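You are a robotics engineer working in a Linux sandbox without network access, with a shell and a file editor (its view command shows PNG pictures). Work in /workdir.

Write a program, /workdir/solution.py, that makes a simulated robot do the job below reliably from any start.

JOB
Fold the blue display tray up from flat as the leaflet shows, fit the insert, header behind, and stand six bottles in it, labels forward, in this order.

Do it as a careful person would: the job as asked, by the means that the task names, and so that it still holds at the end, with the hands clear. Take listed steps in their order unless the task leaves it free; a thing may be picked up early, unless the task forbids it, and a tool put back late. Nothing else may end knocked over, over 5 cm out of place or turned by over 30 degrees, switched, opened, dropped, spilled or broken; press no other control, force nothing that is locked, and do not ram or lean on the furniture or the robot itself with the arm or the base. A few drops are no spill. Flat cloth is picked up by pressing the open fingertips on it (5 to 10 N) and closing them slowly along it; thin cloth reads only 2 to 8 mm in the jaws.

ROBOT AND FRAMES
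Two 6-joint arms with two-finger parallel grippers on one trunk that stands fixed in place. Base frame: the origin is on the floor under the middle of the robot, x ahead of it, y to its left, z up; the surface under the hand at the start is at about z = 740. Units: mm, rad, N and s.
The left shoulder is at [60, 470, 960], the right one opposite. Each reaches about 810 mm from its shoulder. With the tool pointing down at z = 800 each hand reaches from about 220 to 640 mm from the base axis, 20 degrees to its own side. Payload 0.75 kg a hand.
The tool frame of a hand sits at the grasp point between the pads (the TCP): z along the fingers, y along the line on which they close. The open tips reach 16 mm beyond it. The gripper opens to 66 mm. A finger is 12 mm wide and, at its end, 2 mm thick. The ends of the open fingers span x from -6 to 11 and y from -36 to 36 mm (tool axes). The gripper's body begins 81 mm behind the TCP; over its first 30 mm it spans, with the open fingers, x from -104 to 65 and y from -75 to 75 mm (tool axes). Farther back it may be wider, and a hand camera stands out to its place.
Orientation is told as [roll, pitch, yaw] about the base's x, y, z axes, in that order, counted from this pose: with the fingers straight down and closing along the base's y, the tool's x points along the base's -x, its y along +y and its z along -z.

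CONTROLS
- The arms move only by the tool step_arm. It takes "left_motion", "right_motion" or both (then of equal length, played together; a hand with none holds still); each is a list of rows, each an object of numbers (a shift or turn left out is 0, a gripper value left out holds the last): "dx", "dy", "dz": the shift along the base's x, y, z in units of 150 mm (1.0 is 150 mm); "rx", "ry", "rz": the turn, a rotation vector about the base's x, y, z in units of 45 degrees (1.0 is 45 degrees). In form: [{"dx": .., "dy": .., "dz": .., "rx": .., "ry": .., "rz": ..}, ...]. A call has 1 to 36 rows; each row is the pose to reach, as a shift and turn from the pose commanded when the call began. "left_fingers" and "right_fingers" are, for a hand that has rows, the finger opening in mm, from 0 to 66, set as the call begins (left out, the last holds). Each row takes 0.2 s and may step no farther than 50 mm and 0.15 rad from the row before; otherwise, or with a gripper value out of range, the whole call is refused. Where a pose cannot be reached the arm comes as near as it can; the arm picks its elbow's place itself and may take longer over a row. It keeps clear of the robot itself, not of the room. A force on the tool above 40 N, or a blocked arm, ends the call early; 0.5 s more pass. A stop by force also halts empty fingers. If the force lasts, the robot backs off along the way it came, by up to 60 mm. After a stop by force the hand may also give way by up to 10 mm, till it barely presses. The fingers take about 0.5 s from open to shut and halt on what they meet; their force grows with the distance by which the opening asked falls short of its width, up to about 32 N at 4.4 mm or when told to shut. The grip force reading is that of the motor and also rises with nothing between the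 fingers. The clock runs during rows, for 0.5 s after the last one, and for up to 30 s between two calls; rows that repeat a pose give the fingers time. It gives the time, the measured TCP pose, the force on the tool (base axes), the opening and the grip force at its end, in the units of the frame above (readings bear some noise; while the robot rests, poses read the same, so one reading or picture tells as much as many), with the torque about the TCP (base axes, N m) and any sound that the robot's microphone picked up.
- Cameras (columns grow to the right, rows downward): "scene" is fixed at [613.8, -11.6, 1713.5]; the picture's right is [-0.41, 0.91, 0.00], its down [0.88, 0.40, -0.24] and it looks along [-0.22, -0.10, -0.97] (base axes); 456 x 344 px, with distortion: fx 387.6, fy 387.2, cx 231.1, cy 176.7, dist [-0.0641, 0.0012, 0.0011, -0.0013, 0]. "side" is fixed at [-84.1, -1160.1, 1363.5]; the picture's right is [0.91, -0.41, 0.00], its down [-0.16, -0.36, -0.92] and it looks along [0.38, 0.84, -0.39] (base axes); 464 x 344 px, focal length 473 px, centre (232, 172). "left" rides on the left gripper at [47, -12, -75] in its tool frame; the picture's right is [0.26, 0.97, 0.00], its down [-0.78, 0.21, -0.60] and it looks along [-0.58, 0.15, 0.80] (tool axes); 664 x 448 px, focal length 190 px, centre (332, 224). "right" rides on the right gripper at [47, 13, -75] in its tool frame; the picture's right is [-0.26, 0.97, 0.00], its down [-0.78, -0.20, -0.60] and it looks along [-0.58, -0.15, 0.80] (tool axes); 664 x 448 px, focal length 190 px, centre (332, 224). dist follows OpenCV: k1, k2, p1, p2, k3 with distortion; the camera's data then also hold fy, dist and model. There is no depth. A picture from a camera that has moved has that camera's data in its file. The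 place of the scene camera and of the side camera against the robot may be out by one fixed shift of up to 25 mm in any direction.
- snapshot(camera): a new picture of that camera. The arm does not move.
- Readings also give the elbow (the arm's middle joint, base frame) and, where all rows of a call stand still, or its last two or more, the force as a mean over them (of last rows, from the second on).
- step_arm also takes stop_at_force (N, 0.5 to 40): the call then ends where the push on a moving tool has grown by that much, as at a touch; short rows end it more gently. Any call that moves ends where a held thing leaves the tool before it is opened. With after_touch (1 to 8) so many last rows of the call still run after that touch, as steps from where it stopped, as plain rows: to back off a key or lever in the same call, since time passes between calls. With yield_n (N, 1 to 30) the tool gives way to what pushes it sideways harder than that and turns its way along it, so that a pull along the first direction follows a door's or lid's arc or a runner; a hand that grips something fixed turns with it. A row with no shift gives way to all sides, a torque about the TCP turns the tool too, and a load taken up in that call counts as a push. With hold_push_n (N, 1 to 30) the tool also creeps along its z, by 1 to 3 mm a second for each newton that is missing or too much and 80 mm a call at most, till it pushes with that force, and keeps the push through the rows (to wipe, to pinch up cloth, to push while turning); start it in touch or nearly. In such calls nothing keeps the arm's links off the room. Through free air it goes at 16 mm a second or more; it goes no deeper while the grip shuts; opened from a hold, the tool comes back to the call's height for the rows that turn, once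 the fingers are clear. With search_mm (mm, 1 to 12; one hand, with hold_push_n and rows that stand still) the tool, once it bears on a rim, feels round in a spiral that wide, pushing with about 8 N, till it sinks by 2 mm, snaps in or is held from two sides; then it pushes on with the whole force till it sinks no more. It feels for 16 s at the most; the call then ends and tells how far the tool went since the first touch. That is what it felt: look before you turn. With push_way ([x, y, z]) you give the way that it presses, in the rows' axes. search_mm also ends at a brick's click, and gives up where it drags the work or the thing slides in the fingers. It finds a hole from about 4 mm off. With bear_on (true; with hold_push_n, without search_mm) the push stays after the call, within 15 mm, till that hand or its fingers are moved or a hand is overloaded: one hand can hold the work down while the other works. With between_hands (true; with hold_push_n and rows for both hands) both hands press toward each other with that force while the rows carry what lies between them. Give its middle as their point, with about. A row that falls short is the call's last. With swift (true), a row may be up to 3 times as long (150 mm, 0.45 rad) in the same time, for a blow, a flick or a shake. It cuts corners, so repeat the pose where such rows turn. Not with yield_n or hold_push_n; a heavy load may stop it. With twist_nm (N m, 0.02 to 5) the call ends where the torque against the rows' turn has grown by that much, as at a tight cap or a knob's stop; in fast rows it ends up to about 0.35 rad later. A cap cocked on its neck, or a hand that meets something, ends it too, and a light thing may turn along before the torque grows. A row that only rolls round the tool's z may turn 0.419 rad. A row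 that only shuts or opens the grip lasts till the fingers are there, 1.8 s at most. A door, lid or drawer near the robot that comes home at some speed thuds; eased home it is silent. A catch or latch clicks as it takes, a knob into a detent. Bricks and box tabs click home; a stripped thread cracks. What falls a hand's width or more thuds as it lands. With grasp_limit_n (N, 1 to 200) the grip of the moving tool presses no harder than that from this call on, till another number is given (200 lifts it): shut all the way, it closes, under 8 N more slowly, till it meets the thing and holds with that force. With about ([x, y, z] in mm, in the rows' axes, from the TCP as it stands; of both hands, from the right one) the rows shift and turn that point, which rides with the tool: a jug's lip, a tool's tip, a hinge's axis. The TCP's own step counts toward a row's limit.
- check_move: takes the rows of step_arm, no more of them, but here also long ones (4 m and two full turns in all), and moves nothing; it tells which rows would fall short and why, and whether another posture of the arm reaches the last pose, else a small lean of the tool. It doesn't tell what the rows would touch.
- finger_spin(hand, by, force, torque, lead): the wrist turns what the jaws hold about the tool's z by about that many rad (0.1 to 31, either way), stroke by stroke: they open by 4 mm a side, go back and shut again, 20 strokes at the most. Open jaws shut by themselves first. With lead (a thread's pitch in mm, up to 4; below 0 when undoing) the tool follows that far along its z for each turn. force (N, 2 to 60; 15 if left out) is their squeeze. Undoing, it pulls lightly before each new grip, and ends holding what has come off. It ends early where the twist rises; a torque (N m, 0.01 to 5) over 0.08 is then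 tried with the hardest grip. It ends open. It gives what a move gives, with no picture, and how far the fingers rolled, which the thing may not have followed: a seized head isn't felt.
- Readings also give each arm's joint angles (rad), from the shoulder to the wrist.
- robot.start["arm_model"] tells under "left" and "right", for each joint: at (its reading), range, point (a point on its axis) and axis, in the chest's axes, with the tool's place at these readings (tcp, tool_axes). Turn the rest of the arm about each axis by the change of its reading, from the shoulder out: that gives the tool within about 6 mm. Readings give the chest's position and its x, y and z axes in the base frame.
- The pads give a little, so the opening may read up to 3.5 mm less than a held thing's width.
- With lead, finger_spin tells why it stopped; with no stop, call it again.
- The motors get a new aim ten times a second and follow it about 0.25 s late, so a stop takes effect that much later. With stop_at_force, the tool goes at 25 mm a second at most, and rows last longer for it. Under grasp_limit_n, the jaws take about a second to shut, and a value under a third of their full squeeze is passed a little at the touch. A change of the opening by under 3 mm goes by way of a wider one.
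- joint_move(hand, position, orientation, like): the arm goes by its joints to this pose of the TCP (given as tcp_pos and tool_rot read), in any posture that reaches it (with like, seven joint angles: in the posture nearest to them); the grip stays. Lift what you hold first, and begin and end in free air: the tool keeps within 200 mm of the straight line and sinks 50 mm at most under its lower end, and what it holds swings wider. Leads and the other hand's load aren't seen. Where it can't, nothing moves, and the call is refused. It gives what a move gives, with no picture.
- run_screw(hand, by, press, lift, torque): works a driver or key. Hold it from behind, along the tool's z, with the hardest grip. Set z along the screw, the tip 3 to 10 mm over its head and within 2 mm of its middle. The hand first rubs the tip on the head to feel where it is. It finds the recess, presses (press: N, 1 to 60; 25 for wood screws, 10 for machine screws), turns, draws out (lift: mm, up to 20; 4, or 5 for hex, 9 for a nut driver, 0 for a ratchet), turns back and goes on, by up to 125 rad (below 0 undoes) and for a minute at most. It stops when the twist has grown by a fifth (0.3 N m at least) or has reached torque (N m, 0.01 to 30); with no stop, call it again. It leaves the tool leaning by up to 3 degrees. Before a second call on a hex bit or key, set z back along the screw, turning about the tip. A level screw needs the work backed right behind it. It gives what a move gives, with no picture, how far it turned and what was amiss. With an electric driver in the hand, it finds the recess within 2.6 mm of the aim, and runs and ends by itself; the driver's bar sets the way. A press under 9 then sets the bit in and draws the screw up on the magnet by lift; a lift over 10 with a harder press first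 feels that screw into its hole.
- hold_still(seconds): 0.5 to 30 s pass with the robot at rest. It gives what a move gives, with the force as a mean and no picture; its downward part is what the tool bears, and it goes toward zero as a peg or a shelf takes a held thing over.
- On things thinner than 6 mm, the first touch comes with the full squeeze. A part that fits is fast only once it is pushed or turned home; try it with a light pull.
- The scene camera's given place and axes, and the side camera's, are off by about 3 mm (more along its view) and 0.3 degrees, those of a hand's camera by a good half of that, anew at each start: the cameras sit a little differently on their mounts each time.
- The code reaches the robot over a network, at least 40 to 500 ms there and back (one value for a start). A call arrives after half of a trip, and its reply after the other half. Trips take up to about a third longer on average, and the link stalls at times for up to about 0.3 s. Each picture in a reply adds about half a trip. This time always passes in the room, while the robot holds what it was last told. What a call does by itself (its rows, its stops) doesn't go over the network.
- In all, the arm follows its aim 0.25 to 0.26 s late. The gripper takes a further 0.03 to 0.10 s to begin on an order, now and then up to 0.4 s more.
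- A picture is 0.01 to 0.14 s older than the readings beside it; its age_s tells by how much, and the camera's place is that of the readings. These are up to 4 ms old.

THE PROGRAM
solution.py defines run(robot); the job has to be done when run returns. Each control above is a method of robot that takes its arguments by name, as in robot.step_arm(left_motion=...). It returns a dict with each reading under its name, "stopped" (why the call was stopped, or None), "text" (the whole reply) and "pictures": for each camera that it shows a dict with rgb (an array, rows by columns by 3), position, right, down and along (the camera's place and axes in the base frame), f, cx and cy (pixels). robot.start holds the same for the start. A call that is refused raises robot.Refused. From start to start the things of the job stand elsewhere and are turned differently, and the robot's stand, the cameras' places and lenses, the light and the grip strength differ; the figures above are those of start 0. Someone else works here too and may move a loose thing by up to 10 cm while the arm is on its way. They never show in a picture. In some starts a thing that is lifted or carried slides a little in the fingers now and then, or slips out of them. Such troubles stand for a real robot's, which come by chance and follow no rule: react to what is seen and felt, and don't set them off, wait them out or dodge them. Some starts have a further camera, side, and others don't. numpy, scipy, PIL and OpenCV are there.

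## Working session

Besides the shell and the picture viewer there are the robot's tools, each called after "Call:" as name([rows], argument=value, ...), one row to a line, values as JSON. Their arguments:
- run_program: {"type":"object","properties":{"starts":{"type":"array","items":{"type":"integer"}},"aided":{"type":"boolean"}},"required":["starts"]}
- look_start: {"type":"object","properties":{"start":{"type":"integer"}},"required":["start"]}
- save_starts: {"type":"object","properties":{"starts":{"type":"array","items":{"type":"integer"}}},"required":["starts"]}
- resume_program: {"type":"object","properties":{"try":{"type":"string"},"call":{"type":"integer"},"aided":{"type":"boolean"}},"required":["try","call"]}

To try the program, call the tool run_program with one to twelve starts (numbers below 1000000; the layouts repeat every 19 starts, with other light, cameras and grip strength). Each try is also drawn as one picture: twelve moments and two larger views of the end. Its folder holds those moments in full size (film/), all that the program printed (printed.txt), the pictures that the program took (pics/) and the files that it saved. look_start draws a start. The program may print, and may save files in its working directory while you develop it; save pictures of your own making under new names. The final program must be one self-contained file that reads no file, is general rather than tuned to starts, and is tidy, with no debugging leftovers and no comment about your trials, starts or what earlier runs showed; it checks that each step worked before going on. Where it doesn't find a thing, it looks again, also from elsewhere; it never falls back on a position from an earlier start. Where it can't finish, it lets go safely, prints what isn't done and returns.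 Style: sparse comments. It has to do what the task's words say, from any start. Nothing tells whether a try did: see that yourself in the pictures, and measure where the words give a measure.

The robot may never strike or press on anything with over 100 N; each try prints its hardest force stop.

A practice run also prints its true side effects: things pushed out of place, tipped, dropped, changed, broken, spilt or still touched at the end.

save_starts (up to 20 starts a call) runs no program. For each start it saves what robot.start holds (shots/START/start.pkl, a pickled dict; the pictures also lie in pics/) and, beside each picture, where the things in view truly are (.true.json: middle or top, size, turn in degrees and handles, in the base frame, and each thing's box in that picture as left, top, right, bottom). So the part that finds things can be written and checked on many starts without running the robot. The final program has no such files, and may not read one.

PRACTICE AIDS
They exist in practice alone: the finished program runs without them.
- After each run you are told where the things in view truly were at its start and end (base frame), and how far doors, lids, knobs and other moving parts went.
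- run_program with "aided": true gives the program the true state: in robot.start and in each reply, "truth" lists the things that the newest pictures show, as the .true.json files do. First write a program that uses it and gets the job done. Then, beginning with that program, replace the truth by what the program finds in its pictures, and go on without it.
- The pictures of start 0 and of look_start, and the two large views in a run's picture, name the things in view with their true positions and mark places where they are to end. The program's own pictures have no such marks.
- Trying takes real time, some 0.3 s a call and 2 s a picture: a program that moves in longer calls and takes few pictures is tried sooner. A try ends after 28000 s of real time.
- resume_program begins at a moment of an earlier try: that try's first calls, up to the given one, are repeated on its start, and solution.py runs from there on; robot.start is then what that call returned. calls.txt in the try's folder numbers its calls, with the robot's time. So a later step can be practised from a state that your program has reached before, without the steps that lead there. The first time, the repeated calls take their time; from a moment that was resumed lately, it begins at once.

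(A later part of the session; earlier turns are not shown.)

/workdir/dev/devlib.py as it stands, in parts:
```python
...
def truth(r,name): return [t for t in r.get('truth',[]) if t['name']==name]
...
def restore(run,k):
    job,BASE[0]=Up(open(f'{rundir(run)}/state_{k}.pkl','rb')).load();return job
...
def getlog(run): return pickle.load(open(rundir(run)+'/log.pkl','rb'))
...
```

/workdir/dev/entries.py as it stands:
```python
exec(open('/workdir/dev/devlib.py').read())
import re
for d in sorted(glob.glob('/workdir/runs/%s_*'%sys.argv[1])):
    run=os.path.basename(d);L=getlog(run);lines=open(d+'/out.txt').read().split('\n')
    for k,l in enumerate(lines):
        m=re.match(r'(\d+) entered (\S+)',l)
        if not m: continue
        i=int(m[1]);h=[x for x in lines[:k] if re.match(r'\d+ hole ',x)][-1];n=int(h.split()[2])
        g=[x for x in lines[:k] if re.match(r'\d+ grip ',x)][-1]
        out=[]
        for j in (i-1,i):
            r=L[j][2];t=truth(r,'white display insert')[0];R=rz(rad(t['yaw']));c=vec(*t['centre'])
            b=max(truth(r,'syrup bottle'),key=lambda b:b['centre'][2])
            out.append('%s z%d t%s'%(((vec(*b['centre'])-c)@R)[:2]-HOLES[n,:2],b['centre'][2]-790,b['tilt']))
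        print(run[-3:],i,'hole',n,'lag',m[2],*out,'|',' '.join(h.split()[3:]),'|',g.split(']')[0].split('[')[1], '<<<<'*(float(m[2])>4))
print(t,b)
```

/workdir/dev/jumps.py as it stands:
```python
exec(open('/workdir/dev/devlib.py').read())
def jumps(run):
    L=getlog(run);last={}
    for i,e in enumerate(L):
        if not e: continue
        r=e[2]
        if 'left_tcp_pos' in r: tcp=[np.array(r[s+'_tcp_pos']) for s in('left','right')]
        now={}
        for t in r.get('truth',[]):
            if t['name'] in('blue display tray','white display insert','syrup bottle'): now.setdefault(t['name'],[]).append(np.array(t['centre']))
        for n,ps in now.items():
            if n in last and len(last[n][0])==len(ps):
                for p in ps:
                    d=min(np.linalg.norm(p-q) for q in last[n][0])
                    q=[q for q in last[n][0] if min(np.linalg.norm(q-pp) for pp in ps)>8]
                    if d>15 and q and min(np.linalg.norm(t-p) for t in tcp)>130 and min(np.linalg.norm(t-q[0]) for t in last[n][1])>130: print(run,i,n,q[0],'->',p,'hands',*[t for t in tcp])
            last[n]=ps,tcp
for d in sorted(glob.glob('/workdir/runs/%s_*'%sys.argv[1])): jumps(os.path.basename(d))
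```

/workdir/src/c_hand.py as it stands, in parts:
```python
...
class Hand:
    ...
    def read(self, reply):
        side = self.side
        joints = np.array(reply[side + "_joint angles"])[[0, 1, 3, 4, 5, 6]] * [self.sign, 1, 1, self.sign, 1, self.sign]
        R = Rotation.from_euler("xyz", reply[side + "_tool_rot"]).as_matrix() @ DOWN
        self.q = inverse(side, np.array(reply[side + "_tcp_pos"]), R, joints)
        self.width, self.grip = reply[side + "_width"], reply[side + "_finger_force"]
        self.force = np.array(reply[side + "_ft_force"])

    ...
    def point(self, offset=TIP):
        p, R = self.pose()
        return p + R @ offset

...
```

Call:
run_program(starts=[226,211,218,230,231,232,233,235,236,237], aided=true)

```text
start 226: the program ran to its end; ended at 1274 s after 622 calls; force stops 0; side effects: none; picture: runs/062_start226/film.png
truly, at the start (base frame, mm): blue display tray middle [403.0, -126.0, 741.0], turned 127.0 degrees; white display insert middle [407.0, -449.0, 802.0], turned 14.0 degrees; syrup bottle middle [503.0, 106.0, 788.0], turned -24.0 degrees; syrup bottle middle [302.0, 221.0, 788.0], turned 63.0 degrees; syrup bottle middle [396.0, 151.0, 788.0], turned -152.0 degrees; syrup bottle middle [373.0, 231.0, 788.0], turned -30.0 degrees; syrup bottle middle [591.0, 172.0, 788.0], turned -86.0 degrees; syrup bottle middle [514.0, 172.0, 788.0], turned -166.0 degrees; blue display tray back wall middle [337.0, -175.0, 741.0], turned to -0.0 degrees (shut 90.0, open 0.0); blue display tray right back ear middle [270.0, -83.0, 741.0], turned to -0.0 degrees (shut 90.0, open 0.0); blue display tray right outer wall middle [334.0, -34.0, 741.0], turned to 0.0 degrees (shut 90.0, open 0.0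); blue display tray right wall top middle [319.0, -13.0, 741.0], turned to -0.0 degrees (shut 90.0, open 0.0); blue display tray left back ear middle [407.0, -265.0, 741.0], turned to 0.0 degrees (shut 90.0, open 0.0); blue display tray right inner wall middle [304.0, 7.0, 741.0], turned to -0.0 degrees (shut 90.0, open 0.0); blue display tray front wall middle [469.0, -76.0, 741.0], turned to -0.0 degrees (shut 90.0, open 0.0); blue display tray left outer wall middle [472.0, -217.0, 741.0], turned to 0.0 degrees (shut 90.0, open 0.0)
truly, at the end (base frame, mm): blue display tray middle [356.0, 35.0, 741.0], turned -89.0 degrees; white display insert middle [357.0, 34.0, 804.0], turned -89.0 degrees; syrup bottle middle [374.0, 88.0, 790.0], turned -87.0 degrees; syrup bottle middle [330.0, -21.0, 790.0], turned -90.0 degrees; syrup bottle middle [376.0, 33.0, 790.0], turned -88.0 degrees; syrup bottle middle [378.0, -19.0, 790.0], turned -88.0 degrees; syrup bottle middle [326.0, 87.0, 790.0], turned -87.0 degrees; syrup bottle middle [328.0, 34.0, 790.0], turned -77.0 degrees
truly, parts that move: blue display tray back wall turns from 90 (shut) to 0 (open) degrees: -0 at the start, -0 to 143.9 on the way, 88.4 at the end; blue display tray right back ear turns from 90 (shut) to 0 (open) degrees: -0 at the start, -6.3 to 144.1 on the way, 89.5 at the end; blue display tray right outer wall turns from 90 (shut) to 0 (open) degrees: 0 at the start, -0.1 to 90.6 on the way, 89.4 at the end; blue display tray right wall top turns from 90 (shut) to 0 (open) degrees: -0 at the start, -0.1 to 104.3 on the way, 88.9 at the end; blue display tray left back ear turns from 90 (shut) to 0 (open) degrees: 0 at the start, -6.5 to 145.7 on the way, 89.5 at the end; blue display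 tray right inner wall turns from 90 (shut) to 0 (open) degrees: -0 at the start, -0.1 to 106.9 on the way, 90.7 at the end; blue display tray front wall turns from 90 (shut) to 0 (open) degrees: -0 at the start, -0 to 145.8 on the way, 88.1 at the end; blue display tray left outer wall turns from 90 (shut) to 0 (open) degrees: 0 at the start, 0 to 90.6 on the way, 89.4 at the end

start 211: the program ran to its end; ended at 1255 s after 671 calls; force stops 0; side effects: none; picture: runs/062_start211/film.png
truly, at the start (base frame, mm): blue display tray middle [374.0, -244.0, 741.0], turned -88.0 degrees; white display insert middle [387.0, -652.0, 802.0], turned 35.0 degrees; syrup bottle middle [293.0, -35.0, 788.0], turned -30.0 degrees; syrup bottle middle [276.0, 55.0, 788.0], turned -134.0 degrees; syrup bottle middle [383.0, 18.0, 788.0], turned -87.0 degrees; syrup bottle middle [382.0, 131.0, 788.0], turned -2.0 degrees; syrup bottle middle [479.0, 1.0, 788.0], turned -113.0 degrees; syrup bottle middle [587.0, 28.0, 788.0], turned -153.0 degrees; blue display tray right back ear middle [459.0, -355.0, 741.0], turned to 0.0 degrees (shut 90.0, open 0.0); blue display tray right outer wall middle [378.0, -359.0, 741.0], turned to 0.0 degrees (shut 90.0, open 0.0); blue display tray left inner wall middle [368.0, -79.0, 741.0], turned to -0.0 degrees (shut 90.0, open 0.0); blue display tray right wall top middle [379.0, -385.0, 741.0], turned to -0.0 degrees (shut 90.0, open 0.0); blue display tray right inner wall middle [380.0, -410.0, 741.0], turned to -0.0 degrees (shut 90.0, open 0.0); blue display tray left wall top middle [369.0, -104.0, 741.0], turned to -0.0 degrees (shut 90.0, open 0.0); blue display tray back wall middle [456.0,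 -241.0, 741.0], turned to -0.0 degrees (shut 90.0, open 0.0); blue display tray right front ear middle [298.0, -361.0, 741.0], turned to 0.0 degrees (shut 90.0, open 0.0)
truly, at the end (base frame, mm): blue display tray middle [348.0, 39.0, 741.0], turned -90.0 degrees; white display insert middle [350.0, 39.0, 804.0], turned -91.0 degrees; syrup bottle middle [321.0, 40.0, 790.0], turned -89.0 degrees; syrup bottle middle [321.0, -14.0, 790.0], turned -86.0 degrees; syrup bottle middle [370.0, 39.0, 790.0], turned -89.0 degrees; syrup bottle middle [368.0, -15.0, 790.0], turned -88.0 degrees; syrup bottle middle [322.0, 94.0, 790.0], turned -87.0 degrees; syrup bottle middle [368.0, 93.0, 790.0], turned -87.0 degrees; grey closure tray middle [405.0, 840.0, 746.0], turned -90.0 degrees
truly, parts that move: blue display tray right back ear turns from 90 (shut) to 0 (open) degrees: 0 at the start, -8.3 to 146.8 on the way, 89.5 at the end; blue display tray right outer wall turns from 90 (shut) to 0 (open) degrees: 0 at the start, 0 to 90.6 on the way, 89.4 at the end; blue display tray left inner wall turns from 90 (shut) to 0 (open) degrees: -0 at the start, -0 to 105.9 on the way, 91.9 at the end; blue display tray right wall top turns from 90 (shut) to 0 (open) degrees: -0 at the start, -0 to 103.8 on the way, 89.4 at the end; blue display tray right inner wall turns from 90 (shut) to 0 (open) degrees: -0 at the start, -0 to 105.8 on the way, 90.9 at the end; blue display tray left wall top turns from 90 (shut) to 0 (open) degrees: -0 at the start, -0.1 to 103.6 on the way, 87.9 at the end; blue display tray back wall turns from 90 (shut) to 0 (open) degrees: -0 at the start, -0 to 145.1 on the way, 86.1 at the end; blue display tray right front ear turns from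 90 (shut) to 0 (open) degrees: 0 at the start, -6.4 to 145.4 on the way, 89.5 at the end

start 218: the program ran to its end; ended at 1171 s after 625 calls; force stops 0; side effects: none; picture: runs/062_start218/film.png
truly, at the start (base frame, mm): blue display tray middle [464.0, -137.0, 741.0], turned 100.0 degrees; white display insert middle [409.0, -452.0, 802.0], turned 20.0 degrees; syrup bottle middle [289.0, 51.0, 788.0], turned -54.0 degrees; syrup bottle middle [310.0, 119.0, 788.0], turned -128.0 degrees; syrup bottle middle [554.0, 95.0, 788.0], turned -118.0 degrees; syrup bottle middle [444.0, 247.0, 788.0], turned -160.0 degrees; syrup bottle middle [423.0, 120.0, 788.0], turned -135.0 degrees; syrup bottle middle [509.0, 225.0, 788.0], turned -147.0 degrees; blue display tray back wall middle [383.0, -152.0, 741.0], turned to -0.0 degrees (shut 90.0, open 0.0); blue display tray right back ear middle [365.0, -39.0, 741.0], turned to -0.0 degrees (shut 90.0, open 0.0); blue display tray right outer wall middle [444.0, -25.0, 741.0], turned to 0.0 degrees (shut 90.0, open 0.0); blue display tray left back ear middle [404.0, -263.0, 741.0], turned to 0.0 degrees (shut 90.0, open 0.0); blue display tray right wall top middle [440.0, 1.0, 741.0], turned to -0.0 degrees (shut 90.0, open 0.0); blue display tray right inner wall middle [435.0, 26.0, 741.0], turned to -0.0 degrees (shut 90.0, open 0.0); blue display tray left outer wall middle [483.0, -250.0, 741.0], turned to 0.0 degrees (shut 90.0, open 0.0); blue display tray front wall middle [545.0, -123.0, 741.0], turned to -0.0 degrees (shut 90.0, open 0.0)
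truly, at the end (base frame, mm): blue display tray middle [345.0, 36.0, 741.0], turned -90.0 degrees; white display insert middle [345.0, 37.0, 804.0], turned -90.0 degrees; syrup bottle middle [317.0, 91.0, 790.0], turned -89.0 degrees; syrup bottle middle [315.0, -16.0, 790.0], turned -88.0 degrees; syrup bottle middle [365.0, 90.0, 790.0], turned -90.0 degrees; syrup bottle middle [365.0, 36.0, 790.0], turned -90.0 degrees; syrup bottle middle [363.0, -17.0, 790.0], turned -88.0 degrees; syrup bottle middle [317.0, 37.0, 790.0], turned -91.0 degrees
truly, parts that move: blue display tray back wall turns from 90 (shut) to 0 (open) degrees: -0 at the start, -0 to 144.4 on the way, 88.4 at the end; blue display tray right back ear turns from 90 (shut) to 0 (open) degrees: -0 at the start, -7.2 to 145.6 on the way, 89.5 at the end; blue display tray right outer wall turns from 90 (shut) to 0 (open) degrees: 0 at the start, 0 to 90.6 on the way, 89.4 at the end; blue display tray left back ear turns from 90 (shut) to 0 (open) degrees: 0 at the start, -7.2 to 144.9 on the way, 89.5 at the end; blue display tray right wall top turns from 90 (shut) to 0 (open) degrees: -0 at the start, -0.2 to 104 on the way, 89.5 at the end; blue display tray right inner wall turns from 90 (shut) to 0 (open) degrees: -0 at the start, -0.1 to 106 on the way, 90.2 at the end; blue display tray left outer wall turns from 90 (shut) to 0 (open) degrees: 0 at the start, 0 to 90.6 on the way, 89.4 at the end; blue display tray front wall turns from 90 (shut) to 0 (open) degrees: -0 at the start, -0 to 144.8 on the way, 87.5 at the end

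start 230: the program ran to its end; ended at 1328 s after 570 calls; force stops 1, the hardest at 40 N; side effects: none; picture: runs/062_start230/film.png
truly, at the start (base frame, mm): blue display tray middle [374.0, -244.0, 741.0], turned -88.0 degrees; white display insert middle [387.0, -652.0, 802.0], turned 35.0 degrees; syrup bottle middle [293.0, -35.0, 788.0], turned -30.0 degrees; syrup bottle middle [276.0, 55.0, 788.0], turned -134.0 degrees; syrup bottle middle [383.0, 18.0, 788.0], turned -87.0 degrees; syrup bottle middle [382.0, 131.0, 788.0], turned -2.0 degrees; syrup bottle middle [479.0, 1.0, 788.0], turned -113.0 degrees; syrup bottle middle [587.0, 28.0, 788.0], turned -153.0 degrees; blue display tray front wall middle [292.0, -247.0, 741.0], turned to -0.0 degrees (shut 90.0, open 0.0); blue display tray left outer wall middle [370.0, -130.0, 741.0], turned to 0.0 degrees (shut 90.0, open 0.0); blue display tray back wall middle [456.0, -241.0, 741.0], turned to -0.0 degrees (shut 90.0, open 0.0); blue display tray left front ear middle [289.0, -133.0, 741.0], turned to -0.0 degrees (shut 90.0, open 0.0); blue display tray left wall top middle [369.0, -104.0, 741.0], turned to -0.0 degrees (shut 90.0, open 0.0); blue display tray right outer wall middle [378.0, -359.0, 741.0], turned to 0.0 degrees (shut 90.0, open 0.0); blue display tray left back ear middle [450.0, -128.0, 741.0], turned to 0.0 degrees (shut 90.0, open 0.0); blue display tray right front ear middle [298.0, -361.0, 741.0], turned to 0.0 degrees (shut 90.0, open 0.0)
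truly, at the end (base frame, mm): blue display tray middle [355.0, 43.0, 741.0], turned -89.0 degrees; white display insert middle [356.0, 44.0, 804.0], turned -89.0 degrees; syrup bottle middle [327.0, 98.0, 790.0], turned -83.0 degrees; syrup bottle middle [329.0, -11.0, 790.0], turned -88.0 degrees; syrup bottle middle [376.0, 43.0, 790.0], turned -88.0 degrees; syrup bottle middle [377.0, -9.0, 790.0], turned -88.0 degrees; syrup bottle middle [328.0, 43.0, 790.0], turned -87.0 degrees; syrup bottle middle [374.0, 98.0, 790.0], turned -86.0 degrees; grey closure tray middle [405.0, 840.0, 746.0], turned -90.0 degrees
truly, parts that move: blue display tray front wall turns from 90 (shut) to 0 (open) degrees: -0 at the start, -0 to 144.4 on the way, 88.6 at the end; blue display tray left outer wall turns from 90 (shut) to 0 (open) degrees: 0 at the start, 0 to 90.5 on the way, 89.4 at the end; blue display tray back wall turns from 90 (shut) to 0 (open) degrees: -0 at the start, -0 to 145.6 on the way, 86.5 at the end; blue display tray left front ear turns from 90 (shut) to 0 (open) degrees: -0 at the start, -7.1 to 144.4 on the way, 89.5 at the end; blue display tray left wall top turns from 90 (shut) to 0 (open) degrees: -0 at the start, -0.1 to 103.8 on the way, 89 at the end; blue display tray right outer wall turns from 90 (shut) to 0 (open) degrees: 0 at the start, 0 to 90.6 on the way, 89.4 at the end; blue display tray left back ear turns from 90 (shut) to 0 (open) degrees: 0 at the start, -9.5 to 147 on the way, 89.5 at the end; blue display tray right front ear turns from 90 (shut) to 0 (open) degrees: 0 at the start, -7.1 to 145.7 on the way, 89.5 at the end

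start 231: the program ran to its end; ended at 1346 s after 603 calls; force stops 0; side effects: none; picture: runs/062_start231/film.png
truly, at the start (base frame, mm): blue display tray middle [487.0, -70.0, 741.0], turned -87.0 degrees; white display insert middle [516.0, -433.0, 802.0], turned 2.0 degrees; syrup bottle middle [324.0, 217.0, 788.0], turned -32.0 degrees; syrup bottle middle [388.0, 225.0, 788.0], turned -173.0 degrees; syrup bottle middle [580.0, 168.0, 788.0], turned -96.0 degrees; syrup bottle middle [357.0, 319.0, 788.0], turned 163.0 degrees; syrup bottle middle [515.0, 201.0, 788.0], turned -149.0 degrees; syrup bottle middle [532.0, 288.0, 788.0], turned 38.0 degrees; blue display tray front wall middle [405.0, -74.0, 741.0], turned to -0.0 degrees (shut 90.0, open 0.0); blue display tray right front ear middle [411.0, -188.0, 741.0], turned to 0.0 degrees (shut 90.0, open 0.0); blue display tray left front ear middle [401.0, 40.0, 741.0], turned to -0.0 degrees (shut 90.0, open 0.0); blue display tray right outer wall middle [492.0, -185.0, 741.0], turned to 0.0 degrees (shut 90.0, open 0.0); blue display tray right wall top middle [493.0, -210.0, 741.0], turned to -0.0 degrees (shut 90.0, open 0.0); blue display tray left outer wall middle [481.0, 44.0, 741.0], turned to 0.0 degrees (shut 90.0, open 0.0); blue display tray right inner wall middle [494.0, -236.0, 741.0], turned to -0.0 degrees (shut 90.0, open 0.0); blue display tray left wall top middle [480.0, 70.0, 741.0], turned to -0.0 degrees (shut 90.0, open 0.0)
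truly, at the end (base frame, mm): blue display tray middle [350.0, 38.0, 741.0], turned -90.0 degrees; white display insert middle [352.0, 37.0, 804.0], turned -91.0 degrees; syrup bottle middle [372.0, 37.0, 790.0], turned -90.0 degrees; syrup bottle middle [322.0, -17.0, 790.0], turned -92.0 degrees; syrup bottle middle [324.0, 91.0, 790.0], turned -91.0 degrees; syrup bottle middle [369.0, -16.0, 790.0], turned -90.0 degrees; syrup bottle middle [371.0, 91.0, 790.0], turned -89.0 degrees; syrup bottle middle [324.0, 38.0, 790.0], turned -90.0 degrees
truly, parts that move: blue display tray front wall turns from 90 (shut) to 0 (open) degrees: -0 at the start, -0 to 144.4 on the way, 89.1 at the end; blue display tray right front ear turns from 90 (shut) to 0 (open) degrees: 0 at the start, -7.2 to 146.3 on the way, 89.5 at the end; blue display tray left front ear turns from 90 (shut) to 0 (open) degrees: -0 at the start, -7.1 to 144.3 on the way, 89.5 at the end; blue display tray right outer wall turns from 90 (shut) to 0 (open) degrees: 0 at the start, 0 to 90.6 on the way, 89.4 at the end; blue display tray right wall top turns from 90 (shut) to 0 (open) degrees: -0 at the start, -0.1 to 104.4 on the way, 88.9 at the end; blue display tray left outer wall turns from 90 (shut) to 0 (open) degrees: 0 at the start, -0.1 to 90.6 on the way, 89.4 at the end; blue display tray right inner wall turns from 90 (shut) to 0 (open) degrees: -0 at the start, -0 to 107.7 on the way, 91.5 at the end; blue display tray left wall top turns from 90 (shut) to 0 (open) degrees: -0 at the start, -0.1 to 104 on the way, 88.3 at the end

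start 232: the program ran to its end; ended at 1153 s after 563 calls; force stops 0; side effects: none; picture: runs/062_start232/film.png
truly, at the start (base frame, mm): blue display tray middle [424.0, -107.0, 741.0], turned -84.0 degrees; white display insert middle [396.0, -412.0, 802.0], turned 28.0 degrees; syrup bottle middle [298.0, 174.0, 788.0], turned -61.0 degrees; syrup bottle middle [319.0, 246.0, 788.0], turned -152.0 degrees; syrup bottle middle [439.0, 161.0, 788.0], turned -57.0 degrees; syrup bottle middle [381.0, 287.0, 788.0], turned 0.0 degrees; syrup bottle middle [623.0, 112.0, 788.0], turned -94.0 degrees; syrup bottle middle [612.0, 194.0, 788.0], turned -169.0 degrees; blue display tray front wall middle [342.0, -116.0, 741.0], turned to -0.0 degrees (shut 90.0, open 0.0); blue display tray left inner wall middle [406.0, 58.0, 741.0], turned to -0.0 degrees (shut 90.0, open 0.0); blue display tray left wall top middle [409.0, 33.0, 741.0], turned to -0.0 degrees (shut 90.0, open 0.0); blue display tray left front ear middle [332.0, -2.0, 741.0], turned to -0.0 degrees (shut 90.0, open 0.0); blue display tray right front ear middle [357.0, -229.0, 741.0], turned to 0.0 degrees (shut 90.0, open 0.0); blue display tray left outer wall middle [412.0, 7.0, 741.0], turned to 0.0 degrees (shut 90.0, open 0.0); blue display tray right outer wall middle [437.0, -221.0, 741.0], turned to 0.0 degrees (shut 90.0, open 0.0); blue display tray left back ear middle [492.0, 15.0, 741.0], turned to 0.0 degrees (shut 90.0, open 0.0)
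truly, at the end (base frame, mm): blue display tray middle [354.0, 48.0, 741.0], turned -89.0 degrees; white display insert middle [355.0, 48.0, 804.0], turned -88.0 degrees; syrup bottle middle [374.0, 49.0, 790.0], turned -85.0 degrees; syrup bottle middle [329.0, -8.0, 790.0], turned -86.0 degrees; syrup bottle middle [326.0, 46.0, 790.0], turned -87.0 degrees; syrup bottle middle [374.0, -6.0, 790.0], turned -86.0 degrees; syrup bottle middle [372.0, 102.0, 790.0], turned -85.0 degrees; syrup bottle middle [324.0, 100.0, 790.0], turned -86.0 degrees
truly, parts that move: blue display tray front wall turns from 90 (shut) to 0 (open) degrees: -0 at the start, -0 to 144.1 on the way, 88.4 at the end; blue display tray left inner wall turns from 90 (shut) to 0 (open) degrees: -0 at the start, -0 to 106.8 on the way, 90.6 at the end; blue display tray left wall top turns from 90 (shut) to 0 (open) degrees: -0 at the start, -0.1 to 104.2 on the way, 89.1 at the end; blue display tray left front ear turns from 90 (shut) to 0 (open) degrees: -0 at the start, -6.7 to 145.4 on the way, 89.5 at the end; blue display tray right front ear turns from 90 (shut) to 0 (open) degrees: 0 at the start, -6.7 to 145.4 on the way, 89.5 at the end; blue display tray left outer wall turns from 90 (shut) to 0 (open) degrees: 0 at the start, 0 to 90.6 on the way, 89.4 at the end; blue display tray right outer wall turns from 90 (shut) to 0 (open) degrees: 0 at the start, 0 to 90.6 on the way, 89.4 at the end; blue display tray left back ear turns from 90 (shut) to 0 (open) degrees: 0 at the start, -10.3 to 146 on the way, 89.5 at the end

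start 233: the program ran to its end; ended at 1090 s after 588 calls; force stops 0; side effects: none; picture: runs/062_start233/film.png
truly, at the start (base frame, mm): blue display tray middle [429.0, -68.0, 741.0], turned 117.0 degrees; white display insert middle [364.0, -347.0, 802.0], turned 59.0 degrees; syrup bottle middle [329.0, 149.0, 788.0], turned -84.0 degrees; syrup bottle middle [331.0, 258.0, 788.0], turned -9.0 degrees; syrup bottle middle [412.0, 170.0, 788.0], turned -115.0 degrees; syrup bottle middle [426.0, 268.0, 788.0], turned -26.0 degrees; syrup bottle middle [526.0, 173.0, 788.0], turned -162.0 degrees; syrup bottle middle [616.0, 200.0, 788.0], turned -29.0 degrees; blue display tray right back ear middle [306.0, -2.0, 741.0], turned to -0.0 degrees (shut 90.0, open 0.0); blue display tray back wall middle [356.0, -104.0, 741.0], turned to -0.0 degrees (shut 90.0, open 0.0); blue display tray right outer wall middle [378.0, 35.0, 741.0], turned to 0.0 degrees (shut 90.0, open 0.0); blue display tray right inner wall middle [355.0, 81.0, 741.0], turned to -0.0 degrees (shut 90.0, open 0.0); blue display tray right wall top middle [366.0, 58.0, 741.0], turned to -0.0 degrees (shut 90.0, open 0.0); blue display tray right front ear middle [450.0, 70.0, 741.0], turned to -0.0 degrees (shut 90.0, open 0.0); blue display tray left back ear middle [408.0, -205.0, 741.0], turned to 0.0 degrees (shut 90.0, open 0.0); blue display tray front wall middle [502.0, -31.0, 741.0], turned to -0.0 degrees (shut 90.0, open 0.0)
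truly, at the end (base frame, mm): blue display tray middle [358.0, 33.0, 741.0], turned -91.0 degrees; white display insert middle [360.0, 33.0, 804.0], turned -91.0 degrees; syrup bottle middle [379.0, 88.0, 790.0], turned -89.0 degrees; syrup bottle middle [328.0, -20.0, 790.0], turned -91.0 degrees; syrup bottle middle [377.0, -20.0, 790.0], turned -88.0 degrees; syrup bottle middle [378.0, 34.0, 790.0], turned -90.0 degrees; syrup bottle middle [331.0, 34.0, 790.0], turned -87.0 degrees; syrup bottle middle [333.0, 88.0, 790.0], turned -92.0 degrees
truly, parts that move: blue display tray right back ear turns from 90 (shut) to 0 (open) degrees: -0 at the start, -6.9 to 145.3 on the way, 89.5 at the end; blue display tray back wall turns from 90 (shut) to 0 (open) degrees: -0 at the start, -0 to 144.2 on the way, 88.2 at the end; blue display tray right outer wall turns from 90 (shut) to 0 (open) degrees: 0 at the start, 0 to 90.6 on the way, 89.4 at the end; blue display tray right inner wall turns from 90 (shut) to 0 (open) degrees: -0 at the start, -0 to 106.6 on the way, 91 at the end; blue display tray right wall top turns from 90 (shut) to 0 (open) degrees: -0 at the start, -0 to 104.4 on the way, 88.6 at the end; blue display tray right front ear turns from 90 (shut) to 0 (open) degrees: -0 at the start, -10.3 to 146.3 on the way, 89.5 at the end; blue display tray left back ear turns from 90 (shut) to 0 (open) degrees: 0 at the start, -6.9 to 146.1 on the way, 89.5 at the end; blue display tray front wall turns from 90 (shut) to 0 (open) degrees: -0 at the start, -0 to 146.1 on the way, 87.7 at the end

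start 235: the program ran to its end; ended at 1066 s after 563 calls; force stops 0; side effects: none; picture: runs/062_start235/film.png
truly, at the start (base frame, mm): blue display tray middle [372.0, -79.0, 741.0], turned -107.0 degrees; white display insert middle [363.0, -361.0, 802.0], turned -154.0 degrees; syrup bottle middle [322.0, 219.0, 788.0], turned -23.0 degrees; syrup bottle middle [309.0, 347.0, 788.0], turned -106.0 degrees; syrup bottle middle [276.0, 135.0, 788.0], turned -48.0 degrees; syrup bottle middle [407.0, 328.0, 788.0], turned -1.0 degrees; syrup bottle middle [490.0, 148.0, 788.0], turned 137.0 degrees; syrup bottle middle [444.0, 239.0, 788.0], turned 156.0 degrees; blue display tray front wall middle [293.0, -55.0, 741.0], turned to -0.0 degrees (shut 90.0, open 0.0); blue display tray right outer wall middle [339.0, -188.0, 741.0], turned to 0.0 degrees (shut 90.0, open 0.0); blue display tray right front ear middle [262.0, -165.0, 741.0], turned to -0.0 degrees (shut 90.0, open 0.0); blue display tray right wall top middle [331.0, -213.0, 741.0], turned to -0.0 degrees (shut 90.0, open 0.0); blue display tray back wall middle [450.0, -103.0, 741.0], turned to -0.0 degrees (shut 90.0, open 0.0); blue display tray right back ear middle [416.0, -211.0, 741.0], turned to -0.0 degrees (shut 90.0, open 0.0); blue display tray right inner wall middle [324.0, -238.0, 741.0], turned to -0.0 degrees (shut 90.0, open 0.0); blue display tray left outer wall middle [405.0, 31.0, 741.0], turned to 0.0 degrees (shut 90.0, open 0.0)
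truly, at the end (base frame, mm): blue display tray middle [349.0, 43.0, 741.0], turned -89.0 degrees; white display insert middle [351.0, 43.0, 804.0], turned -89.0 degrees; syrup bottle middle [322.0, 42.0, 790.0], turned -87.0 degrees; syrup bottle middle [324.0, -13.0, 790.0], turned -90.0 degrees; syrup bottle middle [367.0, 97.0, 790.0], turned -87.0 degrees; syrup bottle middle [370.0, -10.0, 790.0], turned -89.0 degrees; syrup bottle middle [320.0, 96.0, 790.0], turned -89.0 degrees; syrup bottle middle [371.0, 43.0, 790.0], turned -87.0 degrees
truly, parts that move: blue display tray front wall turns from 90 (shut) to 0 (open) degrees: -0 at the start, -0 to 144 on the way, 88.5 at the end; blue display tray right outer wall turns from 90 (shut) to 0 (open) degrees: 0 at the start, 0 to 90.6 on the way, 89.4 at the end; blue display tray right front ear turns from 90 (shut) to 0 (open) degrees: -0 at the start, -6.7 to 145.4 on the way, 89.5 at the end; blue display tray right wall top turns from 90 (shut) to 0 (open) degrees: -0 at the start, -0 to 103.8 on the way, 88.3 at the end; blue display tray back wall turns from 90 (shut) to 0 (open) degrees: -0 at the start, -0 to 145.9 on the way, 86.1 at the end; blue display tray right back ear turns from 90 (shut) to 0 (open) degrees: -0 at the start, -10 to 145.4 on the way, 89.5 at the end; blue display tray right inner wall turns from 90 (shut) to 0 (open) degrees: -0 at the start, -0 to 106.6 on the way, 92.1 at the end; blue display tray left outer wall turns from 90 (shut) to 0 (open) degrees: 0 at the start, -0.2 to 90.6 on the way, 89.4 at the end

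start 236: the program ran to its end; ended at 1136 s after 560 calls; force stops 0; side effects: none; picture: runs/062_start236/film.png
truly, at the start (base frame, mm): blue display tray middle [431.0, -119.0, 741.0], turned -96.0 degrees; white display insert middle [450.0, -433.0, 802.0], turned -112.0 degrees; syrup bottle middle [298.0, 90.0, 788.0], turned -77.0 degrees; syrup bottle middle [361.0, 284.0, 788.0], turned -139.0 degrees; syrup bottle middle [366.0, 184.0, 788.0], turned -61.0 degrees; syrup bottle middle [434.0, 257.0, 788.0], turned -177.0 degrees; syrup bottle middle [602.0, 107.0, 788.0], turned -98.0 degrees; syrup bottle middle [527.0, 156.0, 788.0], turned -150.0 degrees; blue display tray front wall middle [349.0, -111.0, 741.0], turned to -0.0 degrees (shut 90.0, open 0.0); blue display tray back wall middle [512.0, -128.0, 741.0], turned to -0.0 degrees (shut 90.0, open 0.0); blue display tray right outer wall middle [419.0, -233.0, 741.0], turned to 0.0 degrees (shut 90.0, open 0.0); blue display tray left outer wall middle [442.0, -6.0, 741.0], turned to 0.0 degrees (shut 90.0, open 0.0); blue display tray right front ear middle [339.0, -225.0, 741.0], turned to 0.0 degrees (shut 90.0, open 0.0); blue display tray left front ear middle [362.0, 2.0, 741.0], turned to -0.0 degrees (shut 90.0, open 0.0); blue display tray right wall top middle [416.0, -259.0, 741.0], turned to -0.0 degrees (shut 90.0, open 0.0); blue display tray left wall top middle [445.0, 20.0, 741.0], turned to -0.0 degrees (shut 90.0, open 0.0)
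truly, at the end (base frame, mm): blue display tray middle [346.0, 45.0, 741.0], turned -89.0 degrees; white display insert middle [348.0, 44.0, 804.0], turned -89.0 degrees; syrup bottle middle [320.0, 43.0, 790.0], turned -87.0 degrees; syrup bottle middle [368.0, -9.0, 790.0], turned -89.0 degrees; syrup bottle middle [320.0, -10.0, 790.0], turned -92.0 degrees; syrup bottle middle [367.0, 45.0, 790.0], turned -88.0 degrees; syrup bottle middle [319.0, 98.0, 790.0], turned -91.0 degrees; syrup bottle middle [368.0, 98.0, 790.0], turned -89.0 degrees
truly, parts that move: blue display tray front wall turns from 90 (shut) to 0 (open) degrees: -0 at the start, -0 to 144.7 on the way, 88.2 at the end; blue display tray back wall turns from 90 (shut) to 0 (open) degrees: -0 at the start, -0 to 145.8 on the way, 86.1 at the end; blue display tray right outer wall turns from 90 (shut) to 0 (open) degrees: 0 at the start, 0 to 90.6 on the way, 89.4 at the end; blue display tray left outer wall turns from 90 (shut) to 0 (open) degrees: 0 at the start, 0 to 90.6 on the way, 89.4 at the end; blue display tray right front ear turns from 90 (shut) to 0 (open) degrees: 0 at the start, -7.6 to 144.4 on the way, 89.5 at the end; blue display tray left front ear turns from 90 (shut) to 0 (open) degrees: -0 at the start, -7.6 to 144.4 on the way, 89.5 at the end; blue display tray right wall top turns from 90 (shut) to 0 (open) degrees: -0 at the start, -0 to 104.5 on the way, 90.7 at the end; blue display tray left wall top turns from 90 (shut) to 0 (open) degrees: -0 at the start, -0.1 to 103.8 on the way, 90.3 at the end

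start 237: the program ran to its end; ended at 1086 s after 574 calls; force stops 0; side effects: none; picture: runs/062_start237/film.png
truly, at the start (base frame, mm): blue display tray middle [464.0, -137.0, 741.0], turned 100.0 degrees; white display insert middle [409.0, -452.0, 802.0], turned 20.0 degrees; syrup bottle middle [289.0, 51.0, 788.0], turned -54.0 degrees; syrup bottle middle [310.0, 119.0, 788.0], turned -128.0 degrees; syrup bottle middle [554.0, 95.0, 788.0], turned -118.0 degrees; syrup bottle middle [444.0, 247.0, 788.0], turned -160.0 degrees; syrup bottle middle [423.0, 120.0, 788.0], turned -135.0 degrees; syrup bottle middle [509.0, 225.0, 788.0], turned -147.0 degrees; blue display tray back wall middle [383.0, -152.0, 741.0], turned to -0.0 degrees (shut 90.0, open 0.0); blue display tray left back ear middle [404.0, -263.0, 741.0], turned to 0.0 degrees (shut 90.0, open 0.0); blue display tray left outer wall middle [483.0, -250.0, 741.0], turned to 0.0 degrees (shut 90.0, open 0.0); blue display tray left wall top middle [488.0, -276.0, 741.0], turned to -0.0 degrees (shut 90.0, open 0.0); blue display tray right inner wall middle [435.0, 26.0, 741.0], turned to -0.0 degrees (shut 90.0, open 0.0); blue display tray right back ear middle [365.0, -39.0, 741.0], turned to -0.0 degrees (shut 90.0, open 0.0); blue display tray left inner wall middle [492.0, -301.0, 741.0], turned to -0.0 degrees (shut 90.0, open 0.0); blue display tray right wall top middle [440.0, 1.0, 741.0], turned to -0.0 degrees (shut 90.0, open 0.0)
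truly, at the end (base frame, mm): blue display tray middle [344.0, 33.0, 741.0], turned -90.0 degrees; white display insert middle [343.0, 33.0, 804.0], turned -90.0 degrees; syrup bottle middle [313.0, 87.0, 790.0], turned -87.0 degrees; syrup bottle middle [315.0, -21.0, 790.0], turned -88.0 degrees; syrup bottle middle [362.0, 87.0, 790.0], turned -90.0 degrees; syrup bottle middle [361.0, 32.0, 790.0], turned -89.0 degrees; syrup bottle middle [362.0, -22.0, 790.0], turned -89.0 degrees; syrup bottle middle [314.0, 33.0, 790.0], turned -88.0 degrees
truly, parts that move: blue display tray back wall turns from 90 (shut) to 0 (open) degrees: -0 at the start, -0 to 144.8 on the way, 88.2 at the end; blue display tray left back ear turns from 90 (shut) to 0 (open) degrees: 0 at the start, -7.8 to 145.3 on the way, 89.5 at the end; blue display tray left outer wall turns from 90 (shut) to 0 (open) degrees: 0 at the start, 0 to 90.6 on the way, 89.4 at the end; blue display tray left wall top turns from 90 (shut) to 0 (open) degrees: -0 at the start, -0.1 to 104.5 on the way, 88.9 at the end; blue display tray right inner wall turns from 90 (shut) to 0 (open) degrees: -0 at the start, -0.1 to 107 on the way, 91.3 at the end; blue display tray right back ear turns from 90 (shut) to 0 (open) degrees: -0 at the start, -7.8 to 144.3 on the way, 89.5 at the end; blue display tray left inner wall turns from 90 (shut) to 0 (open) degrees: -0 at the start, -0 to 107 on the way, 91.3 at the end; blue display tray right wall top turns from 90 (shut) to 0 (open) degrees: -0 at the start, -0 to 104.4 on the way, 88.4 at the end
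```

```bash
cd /workdir; N=10 ./brief 062; python3 dev/entries.py 062 | grep '<<<<'; python3 dev/jumps.py 062
```

```text
== runs/062_start211 ## step 18 call 671 cpu 46
the insert: the insert does not go into the tray
   FAIL at 497 [('fit_insert', 2068), ('fit', 1941)]
== runs/062_start218 ## step 18 call 625 cpu 36
== runs/062_start226 ## step 18 call 622 cpu 32
== runs/062_start230 ## step 18 call 570 cpu 30
   !! 126 stopped in row 3 (right hand): the force on the tool passed its limit at 40 N (t []
squaring the blank: stopped in row 3 (right hand): the force on the tool passed its limit at 40 N (the readings are from after the stop); the commanded pose is now the me
   FAIL at 126 [('square_blank', 2019), ('settled', 1131), ('drag', 1105), ('slide', 1093), ('move', 917)]
== runs/062_start231 ## step 18 call 603 cpu 34
   !! 505 stopped in row 10 (left hand): the held thing left the tool; the commanded pose  []
bottle 3: stopped in row 10 (left hand): the held thing left the tool; the commanded pose is now the measured one
   FAIL at 505 [('add_bottle', 2080), ('stand_in', 1778), ('bring', 1653), ('carry', 1644), ('move', 917)]
== runs/062_start232 ## step 18 call 563 cpu 35
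   !! 240 stopped in row 11 (right hand): the held thing left the tool; the commanded pose []
the front wall: stopped in row 11 (right hand): the held thing left the tool; the commanded pose is now the measured one
   FAIL at 240 [('<lambda>', 2119), ('raise_wall', 1257), ('pinch_up', 1185), ('move', 917)]
   !! 241 stopped in row 1 (right hand): the held thing left the tool; the commanded pose  []
== runs/062_start233 ## step 18 call 588 cpu 30
== runs/062_start235 ## step 18 call 563 cpu 29
== runs/062_start236 ## step 18 call 560 cpu 31
== runs/062_start237 ## step 18 call 574 cpu 29
236 436 hole 0 lag 10.1 [1.4 0.2] z27 t0 [3.4 0.2] z20 t1 | [-0.1 0.1 0. ] 5.4 -2 | -0.7 -0.1  1.5 <<<<
236 441 hole 0 lag 10.1 [-3.   2.2] z28 t0 [-1.6  0.3] z20 t0 | [-0.1 0.1 0. ] 5.4 -2 | -0.7 -0.1  1.5 <<<<
236 444 hole 0 lag 9.8 [0.4 2.3] z26 t0 [1.4 3.2] z20 t0 | [-0.1 0.1 0. ] 5.4 -2 | -0.7 -0.1  1.5 <<<<
236 447 hole 0 lag 10.2 [-0.7 -3.7] z26 t1 [ 1.3 -3.8] z20 t0 | [-0.1 0.1 0. ] 5.4 -2 | -0.7 -0.1  1.5 <<<<
062_start211 487 blue display tray [350.  43. 741.] -> [351.  42. 756.] hands [251.5 565.4 970.9] [408.2  39.3 895. ]
062_start211 488 blue display tray [351.  42. 756.] -> [348.  37. 741.] hands [251.5 565.4 970.9] [405.3  35.5 909.2]
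```

```bash
cd /workdir; sed -n '/## step 10/,/## step 11/p' runs/062_start211/out.txt | cut -c1-200; python3 - <<'E'
exec(open('/workdir/dev/devlib.py').read())
L=getlog('062_start211');rig=restore('062_start211',10).rig
for i in range(462,505):
    name,kw,r,_=L[i]
    if name!='step_arm': print(i,name,kw);continue
    sd='left' if 'left_motion' in kw else 'right';h=getattr(rig,sd);h.read(r)
    t=truth(r,'blue display tray');s=truth(r,'white display insert')
    print(i,sd[0],len(kw[sd+'_motion']),kw.get(sd+'_fingers'),h.point()-UP*TABLE,'w%.1f'%h.width,h.force,*[(x[0]['centre'],x[0]['yaw'],x[0]['tilt']) for x in (t,s) if x])
E
```

```text
## step 10 call 452 cpu 39
455 in tray 0.0 [348.8  38.3 741.6]
461 insert 6.1 6.0 (array([ 382.5, -655.7,  740. ]), 35)
463 see 349.6 38.6 -89.5 b=86.7 f=88.0 lbe=84.7 lfe=80.5 li=90.0 lo=90.0 lt=90.0 rbe=85.2 rfe=83.9 ri=90.0 ro=90.0 rt=90.0 0.0024 | rwt=90 riw=91 row=89 rbe=90 rfe=90 bw=86 fw=89 lwt=88 @352,39,741 -8
465 over insert [ 0.5 -0.5  0. ] 5.21875
469 header 1.9
471 insert grip 3.0 [-0.9  0.7 -3.4] [-0.1  0.   0.2]
473 insert grip 3.0 [ 0.4  0.1 -0.2] [-0.1  0.2 -0. ]
477 insert entered 4.4430222746079995 [ 0.8  0.6 40.2]
481 insert entered 7.044590311842915 [ 1.   7.9 42.7]
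487 insert entered 7.330357554839772 [ 9.   5.1 42.4]
491 insert entered 10.252580679323579 [ 2.7  3.4 46. ]
496 insert entered 8.587678646580327 [ 0.1 -0.  44.4]
the insert: the insert does not go into the tray
   FAIL at 497 [('fit_insert', 2068), ('fit', 1941)]
499 insert down 4.844055733327611
506 in tray 0.0 [349.6  38.6 741.6]
512 insert 6.1 6.0 (array([ 381.5, -656.1,  740. ]), 34)
514 see 346.1 36.8 -90.8 b=86.7 f=88.0 lbe=84.7 lfe=80.5 li=90.0 lo=90.0 lt=90.0 rbe=85.2 rfe=83.9 ri=90.0 ro=90.0 rt=90.0 0.0023 | rwt=90 riw=91 row=89 rbe=90 rfe=90 bw=86 fw=89 lwt=88 @348,38,741 -9
516 over insert [ 0.6 -0.2  0. ] 5.1875
520 header 1.8
522 insert grip 3.0 [-0.9  1.  -2.8] [-0.3 -0.3  0.2]
524 insert grip 2.96875 [-0.1  0.3 -0.2] [-0.1  0.   0.1]
529 insert entered -0.1972033650186642 [ 0.7  0.6 35.7]
530 insert down 4.391817486907126
535 in tray 6.0 [347.2  38.3 741.6]
## step 11 call 536 cpu 41
462 r 25 66.0 [350.8 -19.1 122.1] w65.4 [-2.5 -4.4 -0.9] ([352.0, 39.0, 741.0], -89.0, 0) ([387.0, -652.0, 802.0], 35.0, 0)
463 snapshot {'camera': 'right'}
464 r 22 50.0 [ 356.5 -616.8  145.9] w50.5 [-2.7  0.6  0.4] ([352.0, 39.0, 741.0], -89.0, 0) ([387.0, -652.0, 802.0], 35.0, 0)
465 snapshot {'camera': 'right'}
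466 r 3 None [ 354.  -614.9  111.9] w50.5 [0.6 0.1 0.7] ([352.0, 39.0, 741.0], -89.0, 0) ([387.0, -652.0, 802.0], 35.0, 0)
467 r 2 None [ 354.5 -614.7   98.3] w50.5 [0.4 0.1 1. ] ([352.0, 39.0, 741.0], -89.0, 0) ([387.0, -652.0, 802.0], 35.0, 0)
468 r 6 0.0 [ 353.3 -614.4   95.5] w2.2 [-0.4  0.3  2.6] ([352.0, 39.0, 741.0], -89.0, 0) ([388.0, -652.0, 802.0], 35.0, 0)
469 r 2 0.0 [ 353.3 -614.4   95.5] w1.9 [ 1.7 -0.3  2.8] ([352.0, 39.0, 741.0], -89.0, 0) ([388.0, -652.0, 803.0], 35.0, 0)
470 r 32 None [ 402.  -175.4  109. ] w1.9 [-2.7 -2.2  0.6] ([352.0, 39.0, 741.0], -89.0, 0) ([355.0, -176.0, 817.0], -89.0, 0)
471 snapshot {'camera': 'right'}
472 r 16 None [402.9  40.2 171.4] w1.9 [-4.9 -6.6 -1.2] ([352.0, 39.0, 741.0], -89.0, 0) ([356.0, 39.0, 879.0], -89.0, 0)
473 snapshot {'camera': 'right'}
474 r 3 None [399.5  37.5 145.3] w1.9 [ 4.4  5.2 -0.3] ([352.0, 39.0, 741.0], -89.0, 0) ([352.0, 36.0, 853.0], -89.0, 1)
475 r 2 None [401.   40.  157.1] w1.9 [-3.4 -5.7 -1.1] ([352.0, 39.0, 741.0], -89.0, 0) ([353.0, 39.0, 865.0], -89.0, 0)
476 r 2 None [400.3  40.1 148.4] w1.9 [-0.4 -0.5  0.9] ([352.0, 39.0, 741.0], -89.0, 0) ([353.0, 39.0, 856.0], -89.0, 0)
477 r 4 None [401.   40.5 136.5] w1.9 [1.  0.8 0.7] ([352.0, 39.0, 741.0], -89.0, 0) ([354.0, 40.0, 844.0], -89.0, 0)
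478 r 2 None [401.9  41.5 157.9] w1.9 [ 4.6  7.4 -0.9] ([352.0, 39.0, 741.0], -89.0, 0) ([354.0, 41.0, 865.0], -89.0, 0)
479 r 3 None [401.1  41.9 158.8] w1.9 [2.2 2.9 1.2] ([352.0, 39.0, 741.0], -89.0, 0) ([354.0, 41.0, 866.0], -89.0, 0)
480 r 2 None [401.2  42.2 151. ] w1.9 [0.7 1.7 1.4] ([352.0, 39.0, 741.0], -89.0, 0) ([354.0, 41.0, 859.0], -89.0, 0)
481 r 5 None [401.   45.8 139.1] w2.1 [0.2 0.6 4.5] ([351.0, 41.0, 752.0], -89.0, 7) ([353.0, 46.0, 847.0], -89.0, 2)
482 r 2 None [401.3  43.9 160. ] w2.0 [-1.1 -2.3 -2.2] ([350.0, 43.0, 741.0], -89.0, 0) ([354.0, 45.0, 868.0], -89.0, 2)
483 r 3 None [400.2  41.5 153.6] w2.0 [-2.9 -3.7 -0.8] ([350.0, 43.0, 741.0], -89.0, 0) ([353.0, 41.0, 862.0], -89.0, 2)
484 r 2 None [404.3  40.9 152.7] w2.0 [0.7 0.7 0.9] ([350.0, 43.0, 741.0], -89.0, 0) ([357.0, 41.0, 861.0], -89.0, 2)
485 r 2 None [403.1  39.9 145.1] w2.0 [ 5.3  6.7 -1.3] ([350.0, 43.0, 741.0], -89.0, 0) ([355.0, 40.0, 853.0], -89.0, 2)
486 r 2 None [403.2  40.2 151.4] w2.0 [-4.1 -4.2 -1.3] ([350.0, 43.0, 741.0], -89.0, 0) ([356.0, 41.0, 859.0], -89.0, 2)
487 r 5 None [408.   43.2 139.4] w2.2 [3.9 3.6 5.8] ([351.0, 42.0, 756.0], -89.0, 15) ([363.0, 42.0, 844.0], -88.0, 4)
488 r 2 None [404.8  39.1 153.5] w1.9 [-0.7  0.6 -2.3] ([348.0, 37.0, 741.0], -90.0, 0) ([357.0, 38.0, 861.0], -89.0, 1)
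489 r 3 None [397.9  40.3 153.8] w1.9 [1.7 2.2 0.8] ([348.0, 37.0, 741.0], -90.0, 0) ([351.0, 39.0, 862.0], -89.0, 1)
490 r 2 None [397.7  40.8 149.3] w1.9 [1.4 2.7 0.1] ([348.0, 37.0, 741.0], -90.0, 0) ([350.0, 39.0, 857.0], -89.0, 1)
491 r 4 None [402.9  42.  142.3] w2.0 [2.1 1.5 9.4] ([348.0, 39.0, 742.0], -90.0, 1) ([355.0, 41.0, 851.0], -88.0, 1)
492 r 2 None [401.   37.6 153.6] w2.2 [-0.3  0.1 -2.3] ([348.0, 39.0, 741.0], -90.0, 0) ([353.0, 36.0, 862.0], -89.0, 1)
493 r 3 None [402.6  33.3 149.5] w2.2 [3.6 5.  0.1] ([348.0, 39.0, 741.0], -90.0, 0) ([354.0, 32.0, 858.0], -89.0, 1)
494 r 2 None [402.7  37.3 157.2] w2.2 [-1.7 -2.7 -1.1] ([348.0, 39.0, 741.0], -90.0, 0) ([355.0, 36.0, 865.0], -89.0, 1)
495 r 2 None [400.2  37.7 146.3] w2.2 [ 2.7  2.4 -0.1] ([348.0, 39.0, 741.0], -90.0, 0) ([353.0, 36.0, 854.0], -89.0, 1)
496 r 4 None [400.5  39.5 140.7] w2.1 [0.9 0.3 2.9] ([348.0, 39.0, 741.0], -90.0, 0) ([352.0, 37.0, 850.0], -89.0, 2)
497 r 2 None [398.2  37.4 157.4] w1.8 [-0.2 -0.9 -2.8] ([348.0, 38.0, 741.0], -90.0, 0) ([350.0, 35.0, 866.0], -89.0, 2)
498 r 35 None [ 354.4 -611.9  182.2] w1.8 [-2.9  1.5  0.1] ([348.0, 38.0, 741.0], -90.0, 0) ([389.0, -649.0, 889.0], 35.0, 2)
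499 r 13 None [ 351.9 -613.9   95.3] w1.8 [ 0.7  1.6 11.9] ([348.0, 38.0, 741.0], -90.0, 0) ([386.0, -652.0, 803.0], 35.0, 0)
500 r 3 24.0 [ 352.5 -612.7   97.2] w24.1 [ 0.8 -0.1 -1.3] ([348.0, 38.0, 741.0], -90.0, 0) ([386.0, -652.0, 802.0], 35.0, 0)
501 r 3 None [ 353.3 -612.1  147.3] w24.1 [-0.4  0.6 -2.1] ([348.0, 38.0, 741.0], -90.0, 0) ([386.0, -652.0, 802.0], 35.0, 0)
502 l 4 66.0 [247.7 561.2 215.1] w65.6 [0.1 0.6 0.7] ([348.0, 38.0, 741.0], -90.0, 0) ([386.0, -652.0, 802.0], 35.0, 0)
503 r 9 66.0 [ 243.6 -559.7  217.6] w65.6 [ 3.2 -1.   0.4] ([348.0, 38.0, 741.0], -90.0, 0) ([386.0, -652.0, 802.0], 35.0, 0)
504 l 4 66.0 [243.9 558.8 213.7] w65.6 [0.9 1.6 1.5] ([348.0, 38.0, 741.0], -90.0, 0) ([386.0, -652.0, 802.0], 35.0, 0)
```

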